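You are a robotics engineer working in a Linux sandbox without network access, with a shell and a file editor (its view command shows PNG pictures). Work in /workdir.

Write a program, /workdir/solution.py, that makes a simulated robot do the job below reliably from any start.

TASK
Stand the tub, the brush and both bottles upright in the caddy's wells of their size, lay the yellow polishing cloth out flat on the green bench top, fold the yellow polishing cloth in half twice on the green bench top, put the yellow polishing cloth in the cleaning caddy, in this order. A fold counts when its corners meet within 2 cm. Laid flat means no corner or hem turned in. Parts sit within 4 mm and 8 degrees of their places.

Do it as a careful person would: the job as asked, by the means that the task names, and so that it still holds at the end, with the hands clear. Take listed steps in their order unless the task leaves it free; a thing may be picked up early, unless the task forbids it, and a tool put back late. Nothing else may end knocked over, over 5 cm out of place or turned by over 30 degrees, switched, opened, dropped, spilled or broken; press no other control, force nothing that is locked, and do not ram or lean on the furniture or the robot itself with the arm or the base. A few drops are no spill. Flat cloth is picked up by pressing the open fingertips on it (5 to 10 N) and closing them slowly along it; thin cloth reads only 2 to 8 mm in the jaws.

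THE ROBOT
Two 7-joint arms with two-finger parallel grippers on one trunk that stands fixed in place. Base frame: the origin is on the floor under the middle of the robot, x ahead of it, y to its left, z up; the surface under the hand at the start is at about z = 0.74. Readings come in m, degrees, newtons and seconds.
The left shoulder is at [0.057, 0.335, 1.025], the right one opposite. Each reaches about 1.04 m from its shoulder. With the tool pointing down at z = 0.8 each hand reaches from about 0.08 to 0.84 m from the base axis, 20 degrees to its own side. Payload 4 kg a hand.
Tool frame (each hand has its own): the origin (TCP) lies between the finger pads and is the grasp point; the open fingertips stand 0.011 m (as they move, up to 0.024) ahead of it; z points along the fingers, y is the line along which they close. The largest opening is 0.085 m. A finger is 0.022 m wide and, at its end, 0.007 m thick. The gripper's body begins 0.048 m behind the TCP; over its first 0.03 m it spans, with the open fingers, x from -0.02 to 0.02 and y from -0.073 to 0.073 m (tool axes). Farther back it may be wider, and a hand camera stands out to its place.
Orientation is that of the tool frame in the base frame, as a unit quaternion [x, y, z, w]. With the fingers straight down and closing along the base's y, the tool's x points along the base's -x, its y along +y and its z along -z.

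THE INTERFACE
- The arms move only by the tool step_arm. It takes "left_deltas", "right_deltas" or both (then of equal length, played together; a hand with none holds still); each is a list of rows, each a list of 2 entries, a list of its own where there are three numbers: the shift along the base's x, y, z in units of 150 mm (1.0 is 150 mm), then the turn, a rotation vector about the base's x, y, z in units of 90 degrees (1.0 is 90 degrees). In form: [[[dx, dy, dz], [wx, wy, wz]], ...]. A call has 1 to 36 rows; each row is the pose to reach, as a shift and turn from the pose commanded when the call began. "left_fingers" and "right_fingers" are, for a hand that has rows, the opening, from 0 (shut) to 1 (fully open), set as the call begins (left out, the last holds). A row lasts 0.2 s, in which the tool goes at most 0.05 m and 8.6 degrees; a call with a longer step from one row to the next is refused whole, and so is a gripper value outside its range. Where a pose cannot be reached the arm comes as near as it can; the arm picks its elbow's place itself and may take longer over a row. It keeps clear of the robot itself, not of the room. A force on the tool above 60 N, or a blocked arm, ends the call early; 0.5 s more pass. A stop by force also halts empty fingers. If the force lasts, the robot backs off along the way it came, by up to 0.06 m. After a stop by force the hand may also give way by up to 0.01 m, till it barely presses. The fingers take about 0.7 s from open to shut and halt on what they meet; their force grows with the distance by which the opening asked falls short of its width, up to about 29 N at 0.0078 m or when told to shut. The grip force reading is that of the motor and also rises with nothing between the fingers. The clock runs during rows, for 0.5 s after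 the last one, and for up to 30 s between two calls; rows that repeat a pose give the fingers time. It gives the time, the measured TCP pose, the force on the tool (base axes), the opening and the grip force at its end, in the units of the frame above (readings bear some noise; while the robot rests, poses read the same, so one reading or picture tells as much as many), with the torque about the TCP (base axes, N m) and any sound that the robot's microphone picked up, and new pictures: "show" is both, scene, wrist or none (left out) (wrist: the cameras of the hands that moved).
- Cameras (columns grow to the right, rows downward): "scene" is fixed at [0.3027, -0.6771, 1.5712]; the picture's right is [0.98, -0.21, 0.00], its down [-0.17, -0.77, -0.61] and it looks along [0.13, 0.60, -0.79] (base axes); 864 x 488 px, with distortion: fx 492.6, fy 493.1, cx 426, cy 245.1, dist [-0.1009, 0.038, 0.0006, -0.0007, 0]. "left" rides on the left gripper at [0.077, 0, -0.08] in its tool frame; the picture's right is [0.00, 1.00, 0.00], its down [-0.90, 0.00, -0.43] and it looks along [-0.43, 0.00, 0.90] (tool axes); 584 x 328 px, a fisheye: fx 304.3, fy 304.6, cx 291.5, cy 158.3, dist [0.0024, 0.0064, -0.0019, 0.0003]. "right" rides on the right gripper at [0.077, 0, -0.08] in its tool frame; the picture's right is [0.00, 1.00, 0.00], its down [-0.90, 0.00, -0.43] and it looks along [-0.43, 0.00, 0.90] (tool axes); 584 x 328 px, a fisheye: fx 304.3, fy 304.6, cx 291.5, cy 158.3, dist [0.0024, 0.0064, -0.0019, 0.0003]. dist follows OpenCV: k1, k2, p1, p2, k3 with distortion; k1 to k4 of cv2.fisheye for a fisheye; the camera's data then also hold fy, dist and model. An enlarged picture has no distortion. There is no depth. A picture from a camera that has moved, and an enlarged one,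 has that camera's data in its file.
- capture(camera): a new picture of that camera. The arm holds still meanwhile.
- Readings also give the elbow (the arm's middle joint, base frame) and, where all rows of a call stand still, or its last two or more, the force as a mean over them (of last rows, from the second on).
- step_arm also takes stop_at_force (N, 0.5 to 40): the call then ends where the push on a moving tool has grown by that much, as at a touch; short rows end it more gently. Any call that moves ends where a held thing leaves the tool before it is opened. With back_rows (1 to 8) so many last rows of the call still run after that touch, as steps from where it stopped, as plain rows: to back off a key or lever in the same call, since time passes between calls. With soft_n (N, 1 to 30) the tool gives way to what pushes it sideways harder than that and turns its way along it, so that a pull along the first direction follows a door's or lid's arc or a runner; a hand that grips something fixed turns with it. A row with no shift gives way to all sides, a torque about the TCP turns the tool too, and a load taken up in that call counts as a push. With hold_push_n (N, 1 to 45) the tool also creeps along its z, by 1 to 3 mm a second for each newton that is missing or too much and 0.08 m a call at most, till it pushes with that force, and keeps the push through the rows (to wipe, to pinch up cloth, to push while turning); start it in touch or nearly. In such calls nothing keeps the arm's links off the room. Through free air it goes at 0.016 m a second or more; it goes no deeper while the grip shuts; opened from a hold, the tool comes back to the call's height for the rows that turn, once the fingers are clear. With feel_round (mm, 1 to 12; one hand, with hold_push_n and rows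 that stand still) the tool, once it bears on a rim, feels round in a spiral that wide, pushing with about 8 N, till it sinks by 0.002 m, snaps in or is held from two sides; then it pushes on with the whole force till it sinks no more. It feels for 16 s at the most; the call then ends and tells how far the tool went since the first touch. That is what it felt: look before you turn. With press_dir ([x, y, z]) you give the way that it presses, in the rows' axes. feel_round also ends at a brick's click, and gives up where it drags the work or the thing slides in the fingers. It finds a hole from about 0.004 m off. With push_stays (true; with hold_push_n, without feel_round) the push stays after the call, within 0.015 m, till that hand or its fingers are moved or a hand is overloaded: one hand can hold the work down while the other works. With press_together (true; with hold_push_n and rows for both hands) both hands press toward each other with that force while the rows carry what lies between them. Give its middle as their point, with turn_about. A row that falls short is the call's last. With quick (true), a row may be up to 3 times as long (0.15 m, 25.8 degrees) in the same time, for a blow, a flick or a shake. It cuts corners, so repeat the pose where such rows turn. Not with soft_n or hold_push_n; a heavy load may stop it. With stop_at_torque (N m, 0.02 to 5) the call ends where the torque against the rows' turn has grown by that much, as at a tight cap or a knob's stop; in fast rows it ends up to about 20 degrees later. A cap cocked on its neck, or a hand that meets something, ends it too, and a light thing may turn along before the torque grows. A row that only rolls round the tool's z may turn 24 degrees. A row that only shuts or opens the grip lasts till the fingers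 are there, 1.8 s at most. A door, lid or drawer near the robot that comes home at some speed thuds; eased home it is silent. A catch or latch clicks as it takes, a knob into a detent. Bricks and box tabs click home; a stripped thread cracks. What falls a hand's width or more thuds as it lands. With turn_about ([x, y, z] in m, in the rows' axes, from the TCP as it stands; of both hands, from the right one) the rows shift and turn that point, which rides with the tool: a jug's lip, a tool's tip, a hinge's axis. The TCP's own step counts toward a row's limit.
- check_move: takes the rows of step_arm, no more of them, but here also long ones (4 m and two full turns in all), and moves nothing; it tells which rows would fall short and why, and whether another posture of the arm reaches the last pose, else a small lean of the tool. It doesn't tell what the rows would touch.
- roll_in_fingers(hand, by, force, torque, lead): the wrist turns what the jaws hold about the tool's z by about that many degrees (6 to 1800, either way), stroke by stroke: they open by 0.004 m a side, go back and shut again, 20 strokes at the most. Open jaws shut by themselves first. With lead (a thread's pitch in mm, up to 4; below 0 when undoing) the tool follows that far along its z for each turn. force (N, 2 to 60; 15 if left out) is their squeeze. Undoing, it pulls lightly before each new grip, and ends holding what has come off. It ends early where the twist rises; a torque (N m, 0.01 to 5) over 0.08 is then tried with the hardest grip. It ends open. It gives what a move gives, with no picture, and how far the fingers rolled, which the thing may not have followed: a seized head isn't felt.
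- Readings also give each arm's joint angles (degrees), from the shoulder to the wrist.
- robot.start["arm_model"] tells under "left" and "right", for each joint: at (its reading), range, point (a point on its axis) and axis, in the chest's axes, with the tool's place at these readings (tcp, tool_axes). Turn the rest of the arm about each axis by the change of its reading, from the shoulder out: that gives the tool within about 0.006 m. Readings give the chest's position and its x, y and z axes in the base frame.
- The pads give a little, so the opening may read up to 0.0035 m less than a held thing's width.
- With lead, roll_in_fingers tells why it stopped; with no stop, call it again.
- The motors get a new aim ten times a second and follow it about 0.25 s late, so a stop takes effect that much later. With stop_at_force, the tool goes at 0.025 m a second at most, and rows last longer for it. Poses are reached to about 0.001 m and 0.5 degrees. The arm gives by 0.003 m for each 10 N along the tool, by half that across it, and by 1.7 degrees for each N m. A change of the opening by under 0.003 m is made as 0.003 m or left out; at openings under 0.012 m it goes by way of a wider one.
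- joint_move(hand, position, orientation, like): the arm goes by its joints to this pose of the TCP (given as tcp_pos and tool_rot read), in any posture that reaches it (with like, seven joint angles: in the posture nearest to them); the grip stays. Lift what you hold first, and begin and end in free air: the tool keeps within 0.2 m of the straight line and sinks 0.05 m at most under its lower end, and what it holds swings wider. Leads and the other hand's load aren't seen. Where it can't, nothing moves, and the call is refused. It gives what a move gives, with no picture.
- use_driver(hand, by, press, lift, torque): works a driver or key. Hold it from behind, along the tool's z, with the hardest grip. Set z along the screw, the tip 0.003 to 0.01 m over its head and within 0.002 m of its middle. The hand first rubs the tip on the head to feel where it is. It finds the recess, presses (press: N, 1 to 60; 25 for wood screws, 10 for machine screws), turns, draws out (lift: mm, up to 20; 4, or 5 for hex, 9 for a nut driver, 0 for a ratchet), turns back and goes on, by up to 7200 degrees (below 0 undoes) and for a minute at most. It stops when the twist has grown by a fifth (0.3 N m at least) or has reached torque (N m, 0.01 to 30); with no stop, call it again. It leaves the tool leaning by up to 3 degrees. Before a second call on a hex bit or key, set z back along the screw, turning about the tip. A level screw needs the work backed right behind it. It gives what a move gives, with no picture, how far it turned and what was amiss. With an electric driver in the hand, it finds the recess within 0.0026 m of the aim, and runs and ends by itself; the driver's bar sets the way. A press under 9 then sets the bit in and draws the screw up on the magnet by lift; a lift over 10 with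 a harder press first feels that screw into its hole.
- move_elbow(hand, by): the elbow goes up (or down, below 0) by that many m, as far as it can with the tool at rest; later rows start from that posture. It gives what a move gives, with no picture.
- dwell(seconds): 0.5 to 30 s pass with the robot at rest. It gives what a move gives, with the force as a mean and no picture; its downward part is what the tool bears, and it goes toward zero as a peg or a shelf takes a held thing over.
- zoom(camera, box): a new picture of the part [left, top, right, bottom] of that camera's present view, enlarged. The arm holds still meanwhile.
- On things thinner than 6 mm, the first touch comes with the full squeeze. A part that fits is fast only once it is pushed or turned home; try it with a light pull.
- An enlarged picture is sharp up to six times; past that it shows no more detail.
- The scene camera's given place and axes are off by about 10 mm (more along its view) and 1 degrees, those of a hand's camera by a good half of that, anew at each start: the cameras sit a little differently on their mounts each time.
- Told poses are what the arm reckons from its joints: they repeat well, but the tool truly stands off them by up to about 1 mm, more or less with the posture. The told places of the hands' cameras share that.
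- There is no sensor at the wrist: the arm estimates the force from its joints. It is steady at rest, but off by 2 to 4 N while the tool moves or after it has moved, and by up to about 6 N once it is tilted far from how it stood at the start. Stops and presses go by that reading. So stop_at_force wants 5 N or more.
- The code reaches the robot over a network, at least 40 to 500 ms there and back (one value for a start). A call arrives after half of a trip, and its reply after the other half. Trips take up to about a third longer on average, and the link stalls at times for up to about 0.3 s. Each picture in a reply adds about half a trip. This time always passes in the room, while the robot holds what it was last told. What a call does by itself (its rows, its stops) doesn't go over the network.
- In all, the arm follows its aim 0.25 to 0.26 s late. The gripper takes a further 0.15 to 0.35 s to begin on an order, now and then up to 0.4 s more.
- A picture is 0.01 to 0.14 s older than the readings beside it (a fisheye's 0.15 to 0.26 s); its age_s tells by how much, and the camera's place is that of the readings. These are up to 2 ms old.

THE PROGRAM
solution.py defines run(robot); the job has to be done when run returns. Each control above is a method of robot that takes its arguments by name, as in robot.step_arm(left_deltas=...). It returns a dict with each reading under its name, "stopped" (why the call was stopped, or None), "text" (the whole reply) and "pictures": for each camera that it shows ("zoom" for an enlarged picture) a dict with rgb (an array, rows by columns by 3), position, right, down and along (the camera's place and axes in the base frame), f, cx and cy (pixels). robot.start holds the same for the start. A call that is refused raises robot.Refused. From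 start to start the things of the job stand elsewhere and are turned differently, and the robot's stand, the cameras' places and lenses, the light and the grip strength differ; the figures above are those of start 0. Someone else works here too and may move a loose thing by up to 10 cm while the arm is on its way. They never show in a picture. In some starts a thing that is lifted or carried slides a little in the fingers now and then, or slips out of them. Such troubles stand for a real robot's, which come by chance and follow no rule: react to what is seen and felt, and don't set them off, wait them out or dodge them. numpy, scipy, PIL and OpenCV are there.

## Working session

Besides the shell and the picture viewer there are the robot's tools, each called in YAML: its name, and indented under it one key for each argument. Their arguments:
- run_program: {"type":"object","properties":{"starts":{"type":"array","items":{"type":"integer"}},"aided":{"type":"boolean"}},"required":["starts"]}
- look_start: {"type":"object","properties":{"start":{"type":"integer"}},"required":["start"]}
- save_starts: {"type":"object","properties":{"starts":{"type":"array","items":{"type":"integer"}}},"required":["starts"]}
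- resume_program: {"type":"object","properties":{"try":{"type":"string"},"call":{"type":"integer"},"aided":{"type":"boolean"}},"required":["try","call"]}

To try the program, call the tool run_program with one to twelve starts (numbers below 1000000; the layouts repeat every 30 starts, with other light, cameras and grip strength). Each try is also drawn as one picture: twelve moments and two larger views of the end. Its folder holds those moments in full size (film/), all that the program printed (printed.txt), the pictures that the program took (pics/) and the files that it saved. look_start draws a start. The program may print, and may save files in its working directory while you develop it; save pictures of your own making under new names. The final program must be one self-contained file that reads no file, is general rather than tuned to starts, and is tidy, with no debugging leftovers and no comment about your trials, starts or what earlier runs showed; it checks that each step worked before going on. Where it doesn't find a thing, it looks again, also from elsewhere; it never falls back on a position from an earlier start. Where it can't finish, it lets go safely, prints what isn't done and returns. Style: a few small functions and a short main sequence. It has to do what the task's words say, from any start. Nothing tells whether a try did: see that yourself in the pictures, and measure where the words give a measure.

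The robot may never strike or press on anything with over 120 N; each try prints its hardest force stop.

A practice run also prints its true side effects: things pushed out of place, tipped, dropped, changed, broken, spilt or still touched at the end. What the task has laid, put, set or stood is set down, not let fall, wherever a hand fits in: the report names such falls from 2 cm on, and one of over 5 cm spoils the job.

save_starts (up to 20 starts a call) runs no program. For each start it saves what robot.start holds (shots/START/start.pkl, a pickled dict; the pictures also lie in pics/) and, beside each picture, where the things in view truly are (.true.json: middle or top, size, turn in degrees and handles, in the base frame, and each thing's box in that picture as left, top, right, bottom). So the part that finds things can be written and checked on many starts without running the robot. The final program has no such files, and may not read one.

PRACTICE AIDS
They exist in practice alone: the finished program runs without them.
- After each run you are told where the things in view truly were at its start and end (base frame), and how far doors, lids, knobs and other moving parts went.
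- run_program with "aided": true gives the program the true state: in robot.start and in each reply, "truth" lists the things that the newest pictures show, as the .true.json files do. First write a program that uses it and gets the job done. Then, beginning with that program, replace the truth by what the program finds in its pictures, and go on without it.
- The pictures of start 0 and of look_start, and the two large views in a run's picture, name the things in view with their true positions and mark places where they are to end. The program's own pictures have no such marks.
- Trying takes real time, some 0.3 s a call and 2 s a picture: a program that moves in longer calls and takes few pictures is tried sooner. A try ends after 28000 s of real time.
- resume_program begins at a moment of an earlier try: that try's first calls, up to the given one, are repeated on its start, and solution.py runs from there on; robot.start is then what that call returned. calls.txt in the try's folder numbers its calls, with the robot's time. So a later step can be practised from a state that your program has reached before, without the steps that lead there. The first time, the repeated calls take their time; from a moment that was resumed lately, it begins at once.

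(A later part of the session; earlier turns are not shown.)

```bash
cd /workdir; ls; ls dev src; wc -l src/*; cat src/a_head.py src/c_rig.py
```

```text
__pycache__
dev
layouts.txt
pics
runs
shots
solution.py
src
start0
dev:
base.py
base2.py
base3.py
build.sh
colstat.py
corners.py
crop.py
dbg.py
e1.py
e10.py
e11.py
e12.py
e13.py
e14.py
e15.py
e16.py
e17.py
e18.py
e2.py
e3.py
e4.py
e5.py
e6.py
e7.py
e8.py
e9.py
grips.py
known.py
labels.py
lib.py
lib13.py
mock.py
mounts014.pkl
res.sh
sheet.py
src_027
src_028
t2.py
t3.py
t_cal.py
t_cloth.py
t_exp.py
t_f2.py
t_g.py
t_item.py
t_mock.py
t_off.py
t_q7.py
t_rad.py
top.py

src:
a_head.py
b_pic.py
c_rig.py
d_items.py
e_outline.py
f_cloth.py
z_main.py
   73 src/a_head.py
  215 src/b_pic.py
  136 src/c_rig.py
  142 src/d_items.py
   76 src/e_outline.py
  288 src/f_cloth.py
   19 src/z_main.py
  949 total
"""Stow four items in the caddy's wells, then spread, fold and stow the polishing cloth."""
from contextlib import suppress
from functools import cached_property
from itertools import combinations
from typing import NamedTuple

import cv2
import numpy as np
from scipy.ndimage import gaussian_filter1d, minimum_filter1d
from scipy.optimize import least_squares
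from scipy.spatial.transform import Rotation


class Item(NamedTuple):
    name: str
    radius: float
    height: float
    body: float         # height of the coloured part
    well: float         # place of its well along the caddy's row


TUB = Item("tub", 0.0216, 0.072, 0.072, 0.0755)
SPRAY = Item("spray bottle", 0.0162, 0.096, 0.072, 0.0115)
BRUSH = Item("brush", 0.0121, 0.073, 0.042, -0.0425)
DROPPER = Item("dropper bottle", 0.0097, 0.070, 0.046, -0.0885)
ITEMS = (TUB, DROPPER, BRUSH, SPRAY)  # the tallest goes last, so that it is in no one's way

BENCH = 0.74                    # height of the bench top
FLOOR = BENCH + 0.004           # floor of the tray, the wells and the compartment
RIM = BENCH + 0.028             # top of the caddy
CADDY = np.array([0.216, 0.292])  # along and across the row of wells
PLAY = 0.0011                   # by which a well's radius exceeds its item's
SIDE = 0.31                     # of the square cloth
COLOURS = {"bench": (143, 165, 125), "grey": (105, 98, 90), "wood": (150, 115, 85), "cloth": (215, 165, 55),
           TUB.name: (78, 115, 80), SPRAY.name: (70, 92, 115), BRUSH.name: (142, 66, 54), DROPPER.name: (180, 106, 46)}

HANDS = ("left", "right")
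OTHER = {"left": "right", "right": "left"}
SHOULDER = {"left": np.array([0.057, 0.335, 1.025]), "right": np.array([0.057, -0.335, 1.025])}
OPEN = 0.085                    # largest opening of the jaws
TIP = 0.024                     # from the TCP to the shut fingertips


class Trouble(Exception):
    """A step did not work."""


# ---------------------------------------------------------------- plane geometry

def unit(degrees):
    return np.array([np.cos(np.radians(degrees)), np.sin(np.radians(degrees))])


def azimuth(v):
    return np.degrees(np.arctan2(v[1], v[0]))


def norm(v):
    return np.linalg.norm(v, axis=-1)


def direction(v):
    return v / norm(v)


def across(v):
    return np.array([-v[1], v[0]])


def nearest(angle, to, period=180):
    return (angle - to + period / 2) % period - period / 2 + to


# ---------------------------------------------------------------- arms
# A pose is [x, y, z, heading, pitch, roll] of the shut fingertips, in m and degrees. The heading is
# the azimuth of the camera's side; pitch leans the fingers toward it, roll to the left of it.

UP = np.array([0, 0, 1.0, 0, 0, 0])
DOWN = Rotation.from_euler("x", np.pi)
ELBOW_OUT = [-15, 35, -40, 90, 25, 70, 0]
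PARK = {"left": np.array([0.45, 0.5, 1.02, 0, 0, 0]), "right": np.array([0.45, -0.5, 1.02, 0, 0, 0])}


def pose(xy, z, heading=0.0, pitch=0.0, roll=0.0):
    return np.array([*xy, z, heading, pitch, roll], float)


def rotation(q):
    return Rotation.from_euler("ZXY", [q[3], q[5], -q[4]], degrees=True) * DOWN


def tcp(q):
    return q[:3] - rotation(q).apply([0, 0, TIP])


def leaned(q, lean):
    """The pose with its fingers leaned further by a horizontal vector, in degrees."""
    return q + [0, 0, 0, 0, np.dot(lean, unit(q[3])), np.dot(lean, unit(q[3] + 90))]


def in_reach(hand, q):
    wrist = q[:3] - rotation(q).apply([0, 0, 0.3335])
    return 0.27 <= norm(wrist - SHOULDER[hand]) <= 0.708


def easy_heading(hand, xy):
    """The heading at which the wrist's last joint is in the middle of its range."""
    return azimuth(xy - SHOULDER[hand][:2]) + (-25 if hand == "left" else 25)


LEANS = sorted(np.arange(-45, 45.1, 0.5), key=abs)


def reachable(hand, q, level=False):
    """The pose, leaned as little as the arm needs; with level, both fingertips stay equally high."""
    along = unit(q[3]) if level else direction(q[:2] - SHOULDER[hand][:2])
    return next((t for t in (leaned(q, a * along) for a in LEANS) if in_reach(hand, t)), q)


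def viewpoint(hand, xy, distance, heading=0.0, pitch=17.5):
    """A pose from which the hand's camera sees a place on the bench, clear of the fingers."""
    for lean in LEANS:
        q = leaned(pose((0, 0), 0, heading, pitch), lean * direction(xy - SHOULDER[hand][:2]))
        q[:3] = np.r_[xy, BENCH] - rotation(q).apply(distance * np.array([-0.3, 0, 0.954]) + [0.077, 0, -0.08 - TIP])
        if in_reach(hand, q):
            break
    return q


class Rig:
    """The robot, moved through poses, and what it knows of the bench."""

    def __init__(self, robot):
        self.robot = robot
        self.pose = {hand: np.zeros(6) for hand in HANDS}
        self.mount = {hand: np.zeros(6) for hand in HANDS}
        self.picture = self.caddy = None
        self.spot = np.array([0.49, -0.2])  # middle of the free place for the cloth
        self.spreads = 0
        self.note(robot.start)

    def note(self, reply):
        self.reply = reply
        for hand in HANDS:
            turn = Rotation.from_quat(reply[hand + "_tool_rot"])
            heading, roll, pitch = (turn * DOWN).as_euler("ZXY", degrees=True)
            tip = reply[hand + "_tcp_pos"] + turn.apply([0, 0, TIP])
            self.pose[hand] = np.array([*tip, nearest(heading, self.pose[hand][3], 360), -pitch, roll])

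    def gap(self, hand):
        return self.reply[hand + "_finger_gap"]

    def pace(self, ways, step):
        """Evenly paced poses along each hand's way, as many for each hand."""
        ways = {hand: np.vstack([self.pose[hand], way]) for hand, way in ways.items()}
        legs = np.diff(list(ways.values()), axis=1)
        counts = np.ceil(np.maximum(norm(legs[..., :3]) / step, norm(legs[..., 3:]) / 5.5).max(axis=0) + 1e-6)
        return {hand: [q for a, b, n in zip(way, way[1:], counts) for q in np.linspace(a, b, int(n) + 1)[1:]] for hand, way in ways.items()}

    def move(self, ways, gap=None, step=0.04, wait=0, **options):
        """Take hands through their poses together. Tells whether a move with stop_at_force met something."""
        ways = {hand: [q if np.array_equal(q, self.pose[hand]) else reachable(hand, q) for q in way] for hand, way in self.pace(ways, step).items()}
        rows = {hand: way + way[-1:] * wait for hand, way in self.pace(ways, 0.046).items()}
        for first in range(0, len(next(iter(rows.values()))), 36):
            for hand, way in rows.items():
                start, part = self.pose[hand], way[first:first + 36]
                turns = [(rotation(q) * rotation(start).inv()).as_rotvec() / (np.pi / 2) for q in part]
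                options[hand + "_deltas"] = [[list((tcp(q) - tcp(start)) / 0.15), list(w)] for q, w in zip(part, turns)]
                if gap is not None:
                    options[hand + "_fingers"] = min(gap / OPEN, 1.0)
                self.pose[hand] = part[-1]
            self.note(self.robot.step_arm(**options))
            if self.reply["stopped"] and "stop_at_force" in options:
                return True
            if self.reply["stopped"] or "out of reach" in self.reply["text"]:
                raise Trouble(self.reply["stopped"] or "a pose was out of reach")
        return False

    def shift(self, hands, by=(0, 0, 0), **options):
        return self.move({hand: self.pose[hand] + [*by, 0, 0, 0] for hand in hands}, **options)

    def rise(self, hands=HANDS, z=0.93):
        low = [hand for hand in hands if self.pose[hand][2] < z - 0.005]
        if low:
            self.move({hand: self.pose[hand] + (z - self.pose[hand][2]) * UP for hand in low})

    def swing(self, hand, q):
        """Go to a pose in free air by the joints, which unwinds the arm's posture."""
        self.rise([hand])
        try:
            reply = self.robot.joint_move(hand=hand, position=list(tcp(q)), orientation=list(rotation(q).as_quat()), like=ELBOW_OUT)
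        except self.robot.Refused:
            return self.move({hand: q})
        self.pose[hand] = q
        self.note(reply)

    def park(self, hand):
        if norm(self.pose[hand][:3] - PARK[hand][:3]) > 0.02:
            self.swing(hand, PARK[hand])

    def look(self, hand, q=None, wait=1, **options):
        """The picture of the hand's camera, from that pose if one is given."""
        if q is not None:
            with suppress(Trouble):
                self.move({hand: q}, wait=wait, **options)
        self.picture = Picture(self.robot.capture(camera=hand)["pictures"][hand], self.mount[hand], self.gap(hand))
        return self.picture
```

```bash
cd /workdir; cat src/f_cloth.py src/z_main.py
```

```text
# ---------------------------------------------------------------- handling cloth

def free_spot(picture, near):
    """Middle of the free stretch of bench, right of the caddy, that the cloth is worked on."""
    points = grid(np.array([0.5, -0.1]), 0.6, 0.005)
    other = picture.clear * (1 - picture.mask("bench")) * (1 - cv2.dilate(np.uint8(cloth_mask(picture)), np.ones((13, 13))))
    other = cv2.morphologyEx(picture.sample(np.float32(other), points, BENCH), cv2.MORPH_OPEN, np.ones((3, 3)))
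    free = (cv2.dilate(other, np.ones((81, 83))) < 0.5) & (points[..., 0] > 0.488) & (points[..., 1] < -0.06)
    return points[peak(points @ [-3, 1] - 9 * ~free)] if free.any() else near


def survey(rig, closest, z):
    """With the hands clear, the outline of the whole cloth from right above it. Also finds the free spot anew."""
    around, distance = rig.spot, 0.58
    rig.rise()
    for look in range(4):
        hand = HANDS[int(around[1] < 0.05)]
        rig.park(OTHER[hand])
        rig.swing(hand, viewpoint(hand, around, distance))
        outline, whole = search(rig, hand, around, lambda picture: trace_cloth(picture, z), "cloth", distance)
        if look == 0:
            rig.spot = free_spot(rig.picture, rig.spot)
        centre = (outline.min(axis=0) + outline.max(axis=0)) / 2
        if whole and norm(centre - around) < 0.08 and distance <= closest:
            break
        around, distance = centre, closest if whole else 0.6
        closest = max(closest, distance) if look else closest
    return outline


def pinch(rig, grips, gap, push, thickness=0.0045):
    """Press the open fingertips on the cloth, shut them along it and lift the pleats a little."""
    open_rise = 0.013 * (gap / OPEN) ** 2.6
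    down = {hand: q + (thickness - open_rise + 0.011 * abs(np.sin(np.radians(q[4])))) * UP for hand, q in grips.items()}
    rig.move({hand: [q + 0.16 * UP, q + 0.02 * UP, q] for hand, q in down.items()}, gap=gap, step=0.045)
    if any(norm(rig.pose[hand][:2] - q[:2]) > 0.006 for hand, q in down.items()):
        raise Trouble("a hand did not reach the cloth")
    rig.shift(grips, hold_push_n=push, press_dir=[0, 0, -1], wait=3 + int(thickness / 0.01) * 3)
    rig.shift(grips, hold_push_n=push, press_dir=[0, 0, -1], gap=0)
    rig.shift(grips, [0, 0, 0.012], gap=0)
    print("RESULT   pinched", [rig.gap(hand) for hand in grips])  # DEV
    if min(rig.gap(hand) for hand in grips) < 0.0012:
        raise Trouble("a pinch took no cloth")


def grip(hand, xy, heading, period=None):
    """A pose on the bench with both fingertips level; with a period, at the equivalent heading that is easiest."""
    return reachable(hand, pose(xy, BENCH, nearest(heading, easy_heading(hand, xy), period) if period else heading), True)


def middle(rig):
    return (rig.pose["left"][:2] + rig.pose["right"][:2]) / 2


def carry(rig, way, line=None, slack=0.002, pitch=0, **options):
    """Take the point between the hands through (x, y, z, lean along x, lean along y).

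    On the way to the second point the hands wheel round it, till the left lies toward the azimuth `line`.
    """
    arm = rig.pose["left"][:2] - middle(rig)
    turn = 0 if line is None else nearest(line - azimuth(arm), 0, 360)
    way = [np.r_[point, np.zeros(5 - len(point)), turn * (k > 0)] for k, point in enumerate(way)]
    way[1:2] = np.linspace(way[0], way[1], int(abs(turn) // 12) + 2)[1:]
    rig.move({hand: [leaned(pose(p[:2] + side * (norm(arm) - slack / 2) * unit(azimuth(arm) + p[5]), p[2],
                                 rig.pose[hand][3] + p[5], -side * pitch), p[3:5]) for p in way]
              for hand, side in zip(HANDS, (1, -1))}, **options)


def drag(rig, end, toward, hang, travel, leans, height, **options):
    """Lay hanging cloth down by drawing it over the surface, while the fingers trail by the first and last lean."""
    profile = ((0, hang + 0.05), (0, hang + 0.012), (0.3, hang - 0.012), (0.5, 0.8 * hang),
               (0.8, hang / 4 + height / 2), (0.94, height + 0.008), (1, height))
    carry(rig, [(*(end - toward * travel * (1 - part)), BENCH + z, *(-toward * np.interp(part, [0.3, 0.9], leans)))
                for part, z in profile], slack=0, **options)


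def slide(rig, by, z):
    """Move both hands, as upright as they can be, to this height and along the bench."""
    rig.move({hand: reachable(hand, pose(rig.pose[hand][:2] + by, z, rig.pose[hand][3]), True) for hand in HANDS}, step=0.01)


def trail(rig, hand):
    """Let the cloth hang from this hand alone, and lay it lengthwise across the free spot."""
    rig.shift([OTHER[hand]], gap=0.04)
    rig.park(OTHER[hand])
    start, end = rig.spot - [0.18, 0], rig.spot + [0.17, 0]
    heading = nearest(90, easy_heading(hand, end))
    rig.move({hand: [pose(rig.pose[hand][:2], 1.1, rig.pose[hand][3]), pose(start, 1.25, heading),
                     pose(start, 1.19, heading), pose(end, BENCH + 0.02, heading)]})
    rig.shift([hand], gap=0.04)


def let_go(rig):
    """After a mishap, lay down any cloth that is still held, and open the hands."""
    for hand in HANDS[::-1]:
        if 0.0005 < rig.gap(hand) < 0.015 and rig.pose[hand][2] > BENCH + 0.045:
            with suppress(Trouble):
                trail(rig, hand)
    rig.shift(HANDS, gap=0.04)


# ---------------------------------------------------------------- spreading

def hand_points(q):
    return tcp(q) + rotation(q).apply([(0, 0.055, -0.07), (0, 0, -0.07), (0, -0.055, -0.07), (0.077, 0, -0.09)])


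def feasible(rig, grips):
    """Whether the arms reach these grips, with the hands clear of each other and of the caddy."""
    points = [hand_points(q) for q in grips.values()]
    return (all(norm(a[:, None] - b).min() > 0.07 for a, b in combinations(points, 2))
            and np.vstack(points)[:, 1].max() < rig.spot[1] + 0.2
            and all(abs(q[4]) < 35 and abs(q[3] - easy_heading(hand, q[:2])) < 155 and in_reach(hand, q) for hand, q in grips.items()))


def corner_pairs(outline):
    """Ways to lift the cloth by two corners: their cost, the grips and, if they end one hem, the way into the cloth."""
    mostly_open = cv2.contourArea(np.float32(outline)) > 0.55 * SIDE ** 2
    for pair in combinations(find_corners(outline), 2):
        a, b = sorted(pair, key=lambda corner: -corner.place @ unit(65))
        along, length = direction(a.place - b.place), norm(a.place - b.place)
        cost = a.flaw + b.flaw + 0.002 * (along[1] < 0.4) + 0.01 * (length > SIDE + 0.015)
        path = abs(nearest(a.index - b.index, 0, len(outline))) * 0.001
        if mostly_open and SIDE - 0.04 < length < path < min(1.08 * length, SIDE + 0.02):
            inward = across(along) * np.sign(across(along) @ (a.inward + b.inward))
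            yield cost - 0.004, {"left": grip("left", a.place - 0.014 * along + 0.013 * inward, azimuth(along) - 180, 360),
                                 "right": grip("right", b.place + 0.014 * along + 0.013 * inward, azimuth(along), 360)}, inward
            continue
        for flips in ((0, 0), (180, 0), (0, 180), (180, 180)):
            yield cost + 3e-6 * sum(flips), {hand: grip(hand, corner.place + 0.015 * corner.inward, azimuth(corner.inward) + turn + flip, 360)
                                             for hand, corner, turn, flip in zip(HANDS, (a, b), (90, -90), flips)}, None


def stretch(rig):
    """Draw the hands apart till the cloth is taut, and bring them side by side. Returns by how much the span is short."""
    arm = rig.pose["left"][:2] - middle(rig)
    spare = np.r_[direction(arm) * max(SIDE / 2 - 0.015 - norm(arm), 0), 0, 0, 0, 0]
    rig.move({"left": rig.pose["left"] + spare, "right": rig.pose["right"] - spare}, step=0.005, stop_at_force=9)
    half = norm(rig.pose["left"][:2] - middle(rig)) - 0.004
    print("RESULT   span %.3f" % (2 * half), [rig.gap(hand) for hand in HANDS])  # DEV
    if half < 0.08 or arm[1] < 0.4 * norm(arm):
        carry(rig, [(*middle(rig), 1.1), (*rig.spot, 1.1)], 90)
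    else:
        rig.move({hand: pose(rig.spot + [0, side * half], 1.1, nearest(0, rig.pose[hand][3] + 90 - azimuth(arm)))
                  for hand, side in zip(HANDS, (1, -1))})
    return SIDE - 0.03 - 2 * half


def lay_out(rig, centre, way, hang):
    """Lay the hanging cloth down round a place, drawing it away from the robot (way 1) or toward it (-1)."""
    toward = np.array([way, 0])
    end = centre + toward * (SIDE / 2 - 0.012)
    drag(rig, end, toward, hang, abs(end[0] - np.clip(end[0] - 0.4 * way, 0.22, 0.74)), (30 * (way < 0), 0), 0.022)
    slide(rig, -0.004 * toward, BENCH + 0.0055)
    rig.shift(HANDS, gap=0.04)
    slide(rig, 0.045 * toward, BENCH + 0.0055)


def fetch(rig, outline):
    """Take the cloth with one hand, well clear of the caddy's items, and trail it across the free spot."""
    locate_caddy(rig)
    inside = outline + 0.02 * (outline.mean(axis=0) - outline) / norm(outline.mean(axis=0) - outline)[:, None]
    room = np.min([norm(inside - rig.caddy.well(item)) for item in ITEMS], axis=0)
    xy = inside[np.argmax(np.minimum(room, 0.12) - 0.1 * norm(inside - rig.spot) + 0.01 * np.random.rand(len(inside)))]
    hand = HANDS[int(xy[1] < 0)]
    rig.park(OTHER[hand])
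    pinch(rig, {hand: grip(hand, xy, rig.caddy.turn + 90, 180)}, 0.04, 7, RIM - BENCH + 0.006)
    trail(rig, hand)


def spread(rig, outline):
    """Lift the cloth by the best two corners and lay it out again."""
    rig.spreads += 1
    options = [option for option in corner_pairs(outline) if feasible(rig, option[1])]
    if not options:
        return fetch(rig, outline)
    _, grips, inward = min(options, key=lambda option: option[0] + 0.0005 * max(rig.spreads - 2, 0) * np.random.rand())
    print("RESULT   grips", rig.spot, np.round(grips["left"], 3).tolist(), np.round(grips["right"], 3).tolist(), inward)  # DEV
    pinch(rig, grips, 0.04, 7)
    carry(rig, [(*middle(rig), 0.9), (*rig.spot, 1.1)], None if inward is None else 90)
    if inward is None:
        lay_out(rig, rig.spot - [0, min(stretch(rig) / 2, 0.045)], 1, 0.25)
    else:
        lay_out(rig, rig.spot, -np.sign(inward[0]), 0.28)


def smooth(rig, outline):
    """Stroke each corner outward with shut fingers, while the other hand holds the cloth down."""
    corners = fit_quad(outline).facing(90)
    for ends in (corners[::2], corners[1::2]):
        def at(hand, inside, z):
            tip, opposite = ends if hand == "left" else ends[::-1]
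            q = grip(hand, tip + inside * direction(opposite - tip), azimuth(opposite - tip) + 90, 180)
            return q + (z + 0.011 * abs(np.sin(np.radians(q[4])))) * UP

        rig.move({hand: [at(hand, 0.06, 0.17), at(hand, 0.06, 0.02)] for hand in HANDS}, gap=0)
        rig.move({"left": [at("left", 0.06, 0.0035), at("left", 0.008, 0.0035), at("left", 0.008, 0.0015), at("left", 0.008, 0.0015)],
                  "right": [at("right", 0.06, 0.0015), at("right", 0.06, 0.0015), at("right", 0.06, 0.0035), at("right", 0, 0.0035)]}, step=0.008)
        rig.rise(z=BENCH + 0.17)


# ---------------------------------------------------------------- folding and stowing

FIRST_SPINE, SECOND_SPINE = 70, 135     # the ways that the folds come to face


def drape(rig, end, facing, hang, travel, leans, height):
    """Lift the pinched line till the halves hang together, lay them down with the fold facing that way, and let go."""
    toward, top = unit(facing), BENCH + hang + 0.05
    line = nearest(facing + 90, 90)
    carry(rig, [(*middle(rig), top), (*(end - toward * travel), top, *(-toward * leans[0]))], line, step=0.025)
    print("RESULT   hanging", [rig.gap(hand) for hand in HANDS]); rig.look("right")  # DEV
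    drag(rig, end, toward, hang, travel, leans, height, step=0.02)
    rig.shift(HANDS, gap=0.025)
    rig.move({hand: np.r_[q[:3] - rotation(q).apply([0, 0, 0.07]), q[3:]] for hand, q in rig.pose.items()}, step=0.02)


def fold_once(rig, outline):
    left, right = fit_quad(outline).facing(90).reshape(2, 2, 2).mean(axis=1)
    along = direction(right - left)
    pinch(rig, {"left": grip("left", left + 0.0155 * along, azimuth(along)),
                "right": grip("right", right - 0.0155 * along, azimuth(along))}, 0.04, 7)
    drape(rig, rig.spot + [0.015, 0.095], FIRST_SPINE, 0.14, 0.26, (20, 0), 0.014)


def fold_again(rig, outline):
    spine, hems = fit_quad(outline).facing(FIRST_SPINE).reshape(2, 2, 2)
    along = across(direction(spine[0] - spine[1]))
    left = spine.mean(axis=0)
    right = left - along * (along @ (left - hems.mean(axis=0)))
    pinch(rig, {"left": grip("left", left - 0.0175 * along, azimuth(along)),
                "right": grip("right", right + 0.0165 * along, azimuth(along) - 180)}, 0.08, 8, 0.005)
    drape(rig, rig.spot, SECOND_SPINE, 0.12, 0.21, (40, 45), 0.02)


def stow(rig, outline):
    """Take the folded cloth along its last fold and lay it in the caddy's compartment."""
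    locate_caddy(rig)
    right, left = fit_quad(outline).facing(SECOND_SPINE)[1::-1]
    along = direction(left - right)
    inward = -0.035 * across(along)
    pinch(rig, {"left": grip("left", left - 0.0195 * along + inward, azimuth(along)),
                "right": grip("right", right + 0.0195 * along + inward, azimuth(along) - 180)}, OPEN, 10, 0.009)
    toward = -unit(rig.caddy.turn)
    end = rig.caddy.place(-0.02, 0.042)
    carry(rig, [(*middle(rig), 0.97), (*(end - 0.145 * toward), 0.97, *(-30 * toward))], rig.caddy.turn + 90, step=0.03)
    print("RESULT   hanging", [rig.gap(hand) for hand in HANDS]); rig.look("right")  # DEV
    drag(rig, end, toward, 0.088, 0.145, (30, 0), 0.014, pitch=8, step=0.015)
    rig.shift(HANDS, gap=0.03, wait=2)
    rig.shift(HANDS, [*(0.05 * toward), -0.003], step=0.01)


# ---------------------------------------------------------------- the cloth from heap to caddy

def lies_as(outline, short, long, flaw):
    """Whether the outline is a neat rectangle of that size: layers that do not meet make it larger or ragged."""
    quad = fit_quad(outline)
    return np.abs(np.sort(quad.sides) - [short, short, long, long] - 0.002).max() < 0.012 and quad.flaws.max() < flaw


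def in_compartment(rig, outline):
    locate_caddy(rig)
    local = (outline - rig.caddy.place(0, 0.034)) @ np.transpose([unit(rig.caddy.turn), unit(rig.caddy.turn + 90)])
    print("RESULT   in caddy", np.int32(local.min(axis=0) * 1000), np.int32(local.max(axis=0) * 1000))  # DEV
    return np.abs(local).max() < 0.115


def stow_cloth(rig):
    """Look at the cloth after each step; go on if the step worked, and else go back as far as need be."""
    steps = [(spread, None), (smooth, (SIDE, SIDE, 0.026)), (fold_once, (SIDE, SIDE, 0.009)),
             (fold_again, (SIDE / 2, SIDE, 0.01)), (stow, (SIDE / 2, SIDE / 2, 0.01))]
    last, repeats = 0, 0
    for _ in range(40):
        outline = survey(rig, 0.58 if last < 3 else 0.36, BENCH + (0.003, 0.003, 0.003, 0.006, 0.01)[last])
        quad = fit_quad(outline); print("RESULT after", steps[last][0].__name__, rig.robot.n, np.int32(quad.sides * 1000), np.int32(quad.flaws * 1000), rig.robot.cloth())  # DEV
        if last == 4 and lies_as(outline, SIDE / 2, SIDE / 2, 0.014) and in_compartment(rig, outline):
            return
        stage = max(k for k, (_, shape) in enumerate(steps[:last + 2])
                    if not shape or lies_as(outline, *shape) and (k != last or repeats < 1))
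        last, repeats = stage, (repeats + 1) * (stage == last)
        try:
            steps[stage][0](rig, outline)
        except Trouble as trouble:
            print("Trying again:", trouble)
            let_go(rig)
    raise Trouble("the cloth's steps kept failing")


# ---------------------------------------------------------------- the job

def run(robot):
    rig = Rig(robot)
    to_do = ["standing the items in their wells", "laying out, folding and stowing the cloth"]
    try:
        for hand in HANDS:
            rig.park(hand)
        for hand in HANDS[::-1]:
            calibrate(rig, hand)
        stow_items(rig)
        to_do.pop(0)
        stow_cloth(rig)
        print("The items stand in their wells and the folded cloth lies in the caddy.")
    except (Trouble, robot.Refused) as trouble:
        print(f"Not done: {'; '.join(to_do)} ({trouble}).")
    with suppress(Trouble, robot.Refused):
        let_go(rig)
        rig.rise()
```

```bash
cd /workdir; cat dev/e18.py dev/known.py dev/dbg.py dev/build.sh; cat src/e_outline.py
```

```text
def offs(rig, u):
    C = corners_now(rig); v = across(u); c = C[:, :2].mean(0)
    return ' '.join('c%d(%d,%d,%d)' % (k, *np.round([1000 * (p[:2] - c) @ u, 1000 * (p[:2] - c) @ v, 1000 * p[2] - 741])) for k, p in enumerate(C)) + ' max %d' % (1000 * max(norm(a - b) for a in C for b in C))
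def see(rig, tag, closest=.58, z=.003):
    outline = survey(rig, closest, BENCH + z); quad = fit_quad(outline)
    print("RESULT", tag, rig.robot.n, np.int32(quad.sides * 1000), np.int32(quad.flaws * 1000), rig.robot.cloth()); return outline
def pass1(rig, outline, variant):
    a, b = sorted(find_corners(outline)[:2], key=lambda c: -c.place @ unit(65))
    ia, ib = azimuth(a.inward), azimuth(b.inward)
    left = grip("left", a.place + .009 * unit(ia - 45) + .013 * unit(ia + 45), ia - 45, 360)
    if variant == 'A': right, final, sweep = grip("right", b.place + .04 * b.inward, ib - 90), 0, unit(0)
    if variant == 'A': left[4] = 12
    if variant in 'BC': right, final, sweep = grip("right", b.place + .014 * unit(ib + 45) + .013 * unit(ib - 45), ib - 135), -90 * (variant == 'B'), unit(-90 * (variant == 'C'))
    if variant == 'D':
        right, final, sweep = grip("right", b.place + .014 * unit(ib - 45) + .013 * unit(ib + 45), ib - 45), 90, unit(0)
        left[4] = 20; right[4] = -20
    print("RESULT   grips", np.round(left, 3).tolist(), np.round(right, 3).tolist())
    pinch(rig, {"left": left, "right": right}, .04, 7)
    carry(rig, [(*middle(rig), 0.9), (*rig.spot, 1.1)], pitch=15 * (variant == 'D'))
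    arm = rig.pose["left"][:2] - middle(rig)
    spare = np.r_[direction(arm) * max(SIDE / 2 - 0.015 - norm(arm), 0), 0, 0, 0, 0]
    rig.move({"left": rig.pose["left"] + spare, "right": rig.pose["right"] - spare}, step=0.005, stop_at_force=9)
    half = norm(rig.pose["left"][:2] - middle(rig)) - 0.004
    print("RESULT   span %.3f" % (2 * half), [rig.gap(hand) for hand in HANDS])
    rig.move({"left": pose(rig.spot + [0, half], 1.1, -90), "right": pose(rig.spot - [0, half], 1.1, final if half > .11 or final < 1 else 45)})
    rig.look("right")
    end = rig.spot - [0, min((SIDE - .03 - 2 * half) / 2, .045)] + [SIDE / 2 - .012, 0]
    drag(rig, end, unit(0), .25 if half < .125 else .27, abs(end[0] - max(end[0] - .4, .22)), (0, 0), .022)
    slide(rig, [-.004, 0], BENCH + .0055)
    rig.shift(HANDS, gap=.04)
    rig.move({hand: reachable(hand, pose(rig.pose[hand][:2] + .045 * by, BENCH + .0055, rig.pose[hand][3]), True) for hand, by in zip(HANDS, (unit(0), sweep))}, step=.01)
def stroke(rig, corner, u, how):
    """corner: the spine's right end"""
    v = across(u); hd = azimuth(u); p = corner + .014 * u + .024 * v
    pin = leaned(pose(p, FLOOR + .012, hd - 90), 32 * u + 8 * v)
    def at(s, z): return leaned(pose(p + s * u, FLOOR + z, hd + 90), -25 * v)
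    rig.rise(z=.86)
    rig.move({"right": [pin + .1 * UP, pin + .1 * UP, pin], "left": [at(.094, .11) + [*(.06 * v), 0, 0, 0, 0], at(.094, .11), at(.094, .035)]}, gap=0)
    rig.shift(["right"], hold_push_n=15, press_dir=[0, 0, -1], wait=4, push_stays=True)
    if how == 'force':
        rig.move({"left": at(.094, .013)}); rig.shift(["left"], hold_push_n=4, press_dir=[0, 0, -1], wait=4)
        rig.shift(["left"], [*(.04 * u), 0], step=.006, hold_push_n=4, press_dir=[0, 0, -1])
    else:
        rig.move({"left": [at(.094, how + .004), at(.134, how + .004)]}, step=.007)
    print("RESULT   z", [round(1000 * (rig.pose[hand][2] - FLOOR), 1) for hand in HANDS], rig.reply["left_wrist_force"], rig.reply["right_wrist_force"])
    rig.shift(["left"], [0, 0, .05]); rig.rise(z=.86)
    rig.move({"right": pose(p - [.05, .2], .95, hd - 90)}); rig.look("left", viewpoint("left", p + [.06, .05], .3, 90))
    print("RESULT stroked", how, rig.robot.n, offs(rig, u))
def run(robot):
    rig, st = quick_start(robot); k = [3, 4, 5, 6, 7, 8, 9, 11, 13, 15, 23, 24].index(st)
    variant = 'BACD'[k % 4]; hows = np.roll(np.array([.009, .006, 'force'], object), k % 3)
    print("RESULT variant", variant)
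    pass1(rig, see(rig, "heap"), variant); outline = see(rig, "pass1")
    for _ in range(2):
        if lies_as(outline, SIDE, SIDE, .026): break
        try: spread(rig, outline)
        except Trouble as t: print("Trying again", t); let_go(rig)
        outline = see(rig, "spread")
    if not lies_as(outline, SIDE, SIDE, .026): return
    if not lies_as(outline, SIDE, SIDE, .007): smooth(rig, outline); outline = see(rig, "smooth")
    fold_once(rig, outline); outline = see(rig, "fold1", .36, .006)
    fold_again(rig, outline); outline = see(rig, "fold2", .36, .01); print("RESULT  ", offs(rig, unit(-45)))
    stow(rig, outline); rig.rise(); rig.move({"right": pose(rig.caddy.place(-.1, -.25), .95, -90)})
    picture = rig.look("left", viewpoint("left", rig.caddy.place(0, .04), .3, 90)); print("RESULT stowed", rig.robot.n, offs(rig, unit(0)))
    for how in hows:
        corner = fit_quad(trace_cloth(rig.picture, FLOOR + .008)[0]).facing(180)[1]
        try: stroke(rig, corner, unit(rig.caddy.turn), how)
        except Trouble as t: print('Trying again', t); rig.rise(); break
STARTS = {(0.4885, 0.2384): 25, (0.5086, 0.308): 1, (0.4749, 0.2645): 2, (0.5408, 0.3935): 3, (0.5095, 0.188): 4, (0.4678, 0.2766): 5, (0.5045, 0.3726): 6, (0.4728, 0.4057): 7, (0.4598, 0.2894): 8, (0.4597, 0.2902): 9, (0.4221, 0.4834): 10, (0.435, 0.3249): 11, (0.4354, 0.3257): 12, (0.5681, 0.422): 13, (0.4287, 0.1653): 14, (0.4921, 0.231): 15, (0.4949, 0.3097): 16, (0.4892, 0.3463): 17, (0.4952, 0.3843): 18, (0.4862, 0.2418): 19, (0.4593, 0.2907): 20, (0.4476, 0.3086): 21, (0.4952, 0.4107): 22, (0.4632, 0.3963): 23, (0.4894, 0.2347): 24, (0.4936, 0.2259): 26, (0.4122, 0.2045): 27, (0.4888, 0.393): 28, (0.5427, 0.5209): 29}
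def which(robot): return min(STARTS.items(), key=lambda kv: np.linalg.norm(np.subtract(kv[0], robot.start['left_tcp_pos'][:2])))[1]

MOUNTS = {(3, 'left'): [-0.00132, -0.00166, 0.00594, -0.01065, -0.00013, 0.00286], (3, 'right'): [0.00117, 0.00304, -0.00934, -0.01012, -0.00581, -0.00426], (5, 'left'): [0.0001, 0.00043, -0.00813, -0.00673, 0.00466, -0.00225], (5, 'right'): [9e-05, -0.00227, -0.00014, 0.00367, 0.00601, -0.00142], (6, 'left'): [0.00148, 0.00031, 0.00401, -0.00326, 0.00906, -0.00823], (6, 'right'): [-0.00324, 0.0021, 0.00293, 0.01225, -0.00264, 0.00181], (7, 'left'): [-0.00053, 0.00604, -0.01089, -0.01068, 0.00298, -0.00035], (7, 'right'): [-0.00073, -0.00126, -0.006, -0.00156, -0.00012, 8e-05], (8, 'left'): [0.00453, -0.00646, 0.00271, 0.00557, 0.0073, 0.00288], (8, 'right'): [-0.00129, 0.00101, -0.00917, -0.00336, -0.00671, 0.00363], (9, 'left'): [-0.00176, -0.00359, -0.00855, -0.01347, 0.00635, -0.00979], (9, 'right'): [-0.00182, 0.00546, -0.01387, -0.00219, 0.0081, -0.00123], (11, 'left'): [-0.00167, -0.00204, -0.00652, -0.00122, 0.00549, -0.00418], (11, 'right'): [0.00159, -0.00929, -0.00227, -0.01788, 0.00248, 0.00174], (13, 'left'): [0.00215, 0.00305, -0.00052, -0.0158, 0.00616, -0.00961], (13, 'right'): [-0.00663, -0.00142, -0.00197, -0.0167, 0.01049, -0.00158], (24, 'left'): [-0.00066, -0.0036, -0.00181, -0.00206, -0.00356, -0.00887], (24, 'right'): [0.00185, 0.0006, -0.0037, -0.01262, 0.00766, -0.00838], (15, 'left'): [0.00345, 0.00642, -0.00218, -0.00205, 0.00227, -0.00166], (15, 'right'): [-0.00277, 0.00214, -0.00204, 0.00775, 0.0015, -0.00127], (4, 'left'): [-0.00025, -0.00411, -0.01102, 0.00059, 0.01199, 0.0071], (4, 'right'): [0.00096, 0.00206, 0.0013, 0.00295, -0.00161, -0.00078], (23, 'left'): [0.00998, 0.00291, -0.01451, 0.0028, -0.00166, -0.0035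], (23, 'right'): [-0.00249, 0.00281, 0.01793, -0.00232, -0.00813, -0.00392]}
def quick_start(robot):
    rig = Rig(robot); st = which(robot)
    for hand in HANDS: rig.mount[hand] = np.array(MOUNTS.get((st, hand), np.zeros(6))); rig.swing(hand, PARK[hand])
    c = [t for t in robot.start['truth'] if t['name'] == 'cleaning caddy' and 'centre' in t]
    rig.caddy = Caddy(np.array(c[0]['centre'][:2]) if c else np.array([.5, .15]), 0.)
    return rig, st
def corners_now(rig): return np.array([t for t in rig.robot.truth if 'own_corners' in t][0]['own_corners'])
# ---- development only
import pickle, time, builtins
np.set_printoptions(precision=4, suppress=True, linewidth=200)
_log = open('log.txt', 'a'); _t0 = time.time()
def print(*a): builtins.print(*a, file=_log, flush=True)
class Spy:
    def __init__(s, robot): s.r = robot; s.start = robot.start; s.Refused = robot.Refused; s.n = 0; s.calls = 0; s.truth = None
    def cloth(s):
        th = [t for t in s.truth or [] if 'own_corners' in t]
        if not th: return ''
        C = np.array(th[0]['own_corners']); d = lambda a, b: int(1000 * norm(C[a] - C[b]))
        return f"TRUE open {th[0]['lies_open']} top {th[0]['top_z']} edges {[d(k, k - 1) for k in range(4)]} diag {[d(0, 2), d(1, 3)]} z {np.int32(C[:, 2] * 1000 - 740.5).tolist()}"
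    def __getattr__(s, name):
        import sys
        def call(**kw):
            f = sys._getframe(1); chain = []
            while f and f.f_code.co_name != 'run': chain.append(f.f_code.co_name); f = f.f_back
            chain = [c for c in chain if c not in ('move', 'shift', 'look', '<lambda>', '<genexpr>', '<listcomp>', '<dictcomp>')][:2] or ['run']
            try: r = getattr(s.r, name)(**kw)
            except s.Refused as e: print('REFUSED', name, chain, e); raise
            s.calls += 1
            if name in ('capture', 'zoom'):
                p = next(iter(r['pictures'].values())); s.n += 1; s.truth = r.get('truth'); rig = sys._getframe(1).f_locals.get('self'); h = kw['camera']
                pickle.dump({'pic': p, 'truth': s.truth, 'mount': rig.mount[h], 'gap': rig.gap(h)}, open('%03d_%s.pkl' % (s.n, chain[0]), 'wb'))
                th = [t for t in s.truth or [] if 'own_corners' in t]
                print(f'#{s.calls} pic', s.n, h, chain, *([th[0]['own_corners'], th[0]['top_z'], th[0]['lies_open']] if th else []))
            else:
                hands = [h for h in HANDS if h + '_deltas' in kw or kw.get('hand') == h]
                extra = [l for l in r['text'].split('\n') if not l.startswith(('left_', 'right_', 'chest', 't:', 'left joints', 'right joints', 'stops so far'))]
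                print(f"#{s.calls} {time.time()-_t0:.0f}s t={r['t']}", chain, name[0], *[f"| {h[0]} {np.round(r[h+'_tcp_pos'],4)} F{r[h+'_wrist_force']} g{r[h+'_finger_gap']*1000:.1f}/{r[h+'_gripper_force']:.0f} q{np.round(r[h+'_joint angles']).astype(int).tolist()}".replace(', ', ',') for h in hands])
                if extra: print('   TEXT', extra)
            return r
        return call
_run = run
def run(robot):
    try: _run(Spy(robot))
    except Exception:
        import traceback; print(traceback.format_exc()); print('RESULT CRASH')
#!/bin/bash
# build.sh [main file] : debug build ; build.sh final
cd /workdir
if [ "$1" = final ]; then cat src/[a-z]_*.py | grep -v '# *DEV$' > solution.py; else cat src/[a-z]_*.py $1 dev/dbg.py > solution.py; fi
python3 -m py_compile solution.py
# ---------------------------------------------------------------- the cloth's outline

class Corner(NamedTuple):
    place: np.ndarray
    inward: np.ndarray          # along the bisector
    flaw: float                 # by how much the outline there differs from a neat corner
    index: int                  # in the outline


class Quad(NamedTuple):
    corners: np.ndarray         # anticlockwise
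    flaws: np.ndarray           # the outline's largest departure from it, round each corner

    @property
    def sides(self):
        return norm(self.corners - np.roll(self.corners, 1, axis=0))

    def facing(self, degrees):
        """The corners, beginning with the two of the side that faces that way."""
        first = np.argmax((self.corners + np.roll(self.corners, -1, axis=0)) @ unit(degrees))
        return np.roll(self.corners, -first, axis=0)


def cloth_mask(picture, scale=1):
    rgb = cv2.resize(picture.rgb, None, fx=scale, fy=scale, interpolation=cv2.INTER_CUBIC)
    yellow = np.uint8(rgb[..., 2] + 8 < 0.54 * (rgb[..., 1] + 8))
    sheen = cv2.dilate(yellow, np.ones((4 * scale + 1,) * 2)) & (rgb[..., 0] > 1.15 * rgb[..., 1])
    return largest_blob(yellow | sheen)


def trace_cloth(picture, z):
    """The cloth's outline, anticlockwise in steps of 1 mm, and whether all of it is in view; or None."""
    mask = np.uint8(cloth_mask(picture, 3))
    if mask.sum() < 9000:
        return None
    pixels = (cv2.findContours(mask, cv2.RETR_EXTERNAL, cv2.CHAIN_APPROX_NONE)[0][0][:, 0] - 1) / 3
    open_view = cv2.erode(picture.clear, np.ones((5, 5)), borderValue=0)
    points = gaussian_filter1d(picture.on_level(pixels, z), 2, axis=0, mode="wrap")
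    length = np.cumsum(norm(points - np.roll(points, 1, axis=0)))
    outline = np.transpose([np.interp(np.arange(0, length[-1], 0.001), length, p, period=length[-1]) for p in points.T])
    return outline, open_view[tuple(np.int32(pixels).T[::-1])].min() > 0


def find_corners(outline, leg=20):
    """Places where two straight edges of the outline meet at about a right angle, the neatest first."""
    steps = np.arange(-leg, leg + 1)
    pieces = (outline @ [1, 1j])[(np.arange(len(outline))[:, None] + steps) % len(outline)]
    fits = []
    for angle in (80, 90, 100, 110):
        model = 0.001 * np.abs(steps) * np.exp(-0.5j * np.radians(angle) * np.sign(steps))
        turn = np.exp(1j * np.angle(pieces @ np.conj(model - model.mean())))
        tip = pieces.mean(axis=1) - turn * model.mean()
        flaw = np.abs(pieces - tip[:, None] - turn[:, None] * model).max(axis=1) + 2e-5 * abs(angle - 90)
        fits.append([flaw, tip.real, tip.imag, turn.real, turn.imag])
    fits = np.array(fits)
    fits = fits[fits[:, 0].argmin(axis=0), :, np.arange(len(outline))]
    best = np.nonzero(fits[:, 0] == minimum_filter1d(fits[:, 0], 2 * leg, mode="wrap"))[0]
    return [Corner(fits[k, 1:3], fits[k, 3:], fits[k, 0], k) for k in best[np.argsort(fits[best, 0])] if fits[k, 0] < 0.008]


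def fit_quad(outline):
    """The four straight sides that fit the outline best."""
    box = cv2.boxPoints(cv2.minAreaRect(np.float32(outline * 1000))) / 1000
    ends = np.sort([np.argmin(norm(outline - corner)) for corner in box])
    normals, offsets = [], []
    for first, count in zip(ends, np.diff(ends, append=ends[0] + len(outline))):
        side = np.roll(outline, -first, axis=0)[count // 8:max(count * 7 // 8, 2)]
        normals.append(np.linalg.svd(side - side.mean(axis=0), full_matrices=False)[2][1])
        offsets.append(normals[-1] @ side.mean(axis=0))
    corners = np.array([np.linalg.lstsq([normals[k - 1], normals[k]], [offsets[k - 1], offsets[k]], rcond=None)[0] for k in range(4)])
    astray = np.abs(outline @ np.transpose(normals) - offsets).min(axis=1)
    distances = norm(outline[:, None] - corners)
    flaws = [astray[distances.argmin(axis=1) == k].max(initial=distances[:, k].min()) for k in range(4)]
    return Quad(corners, np.array(flaws))
```

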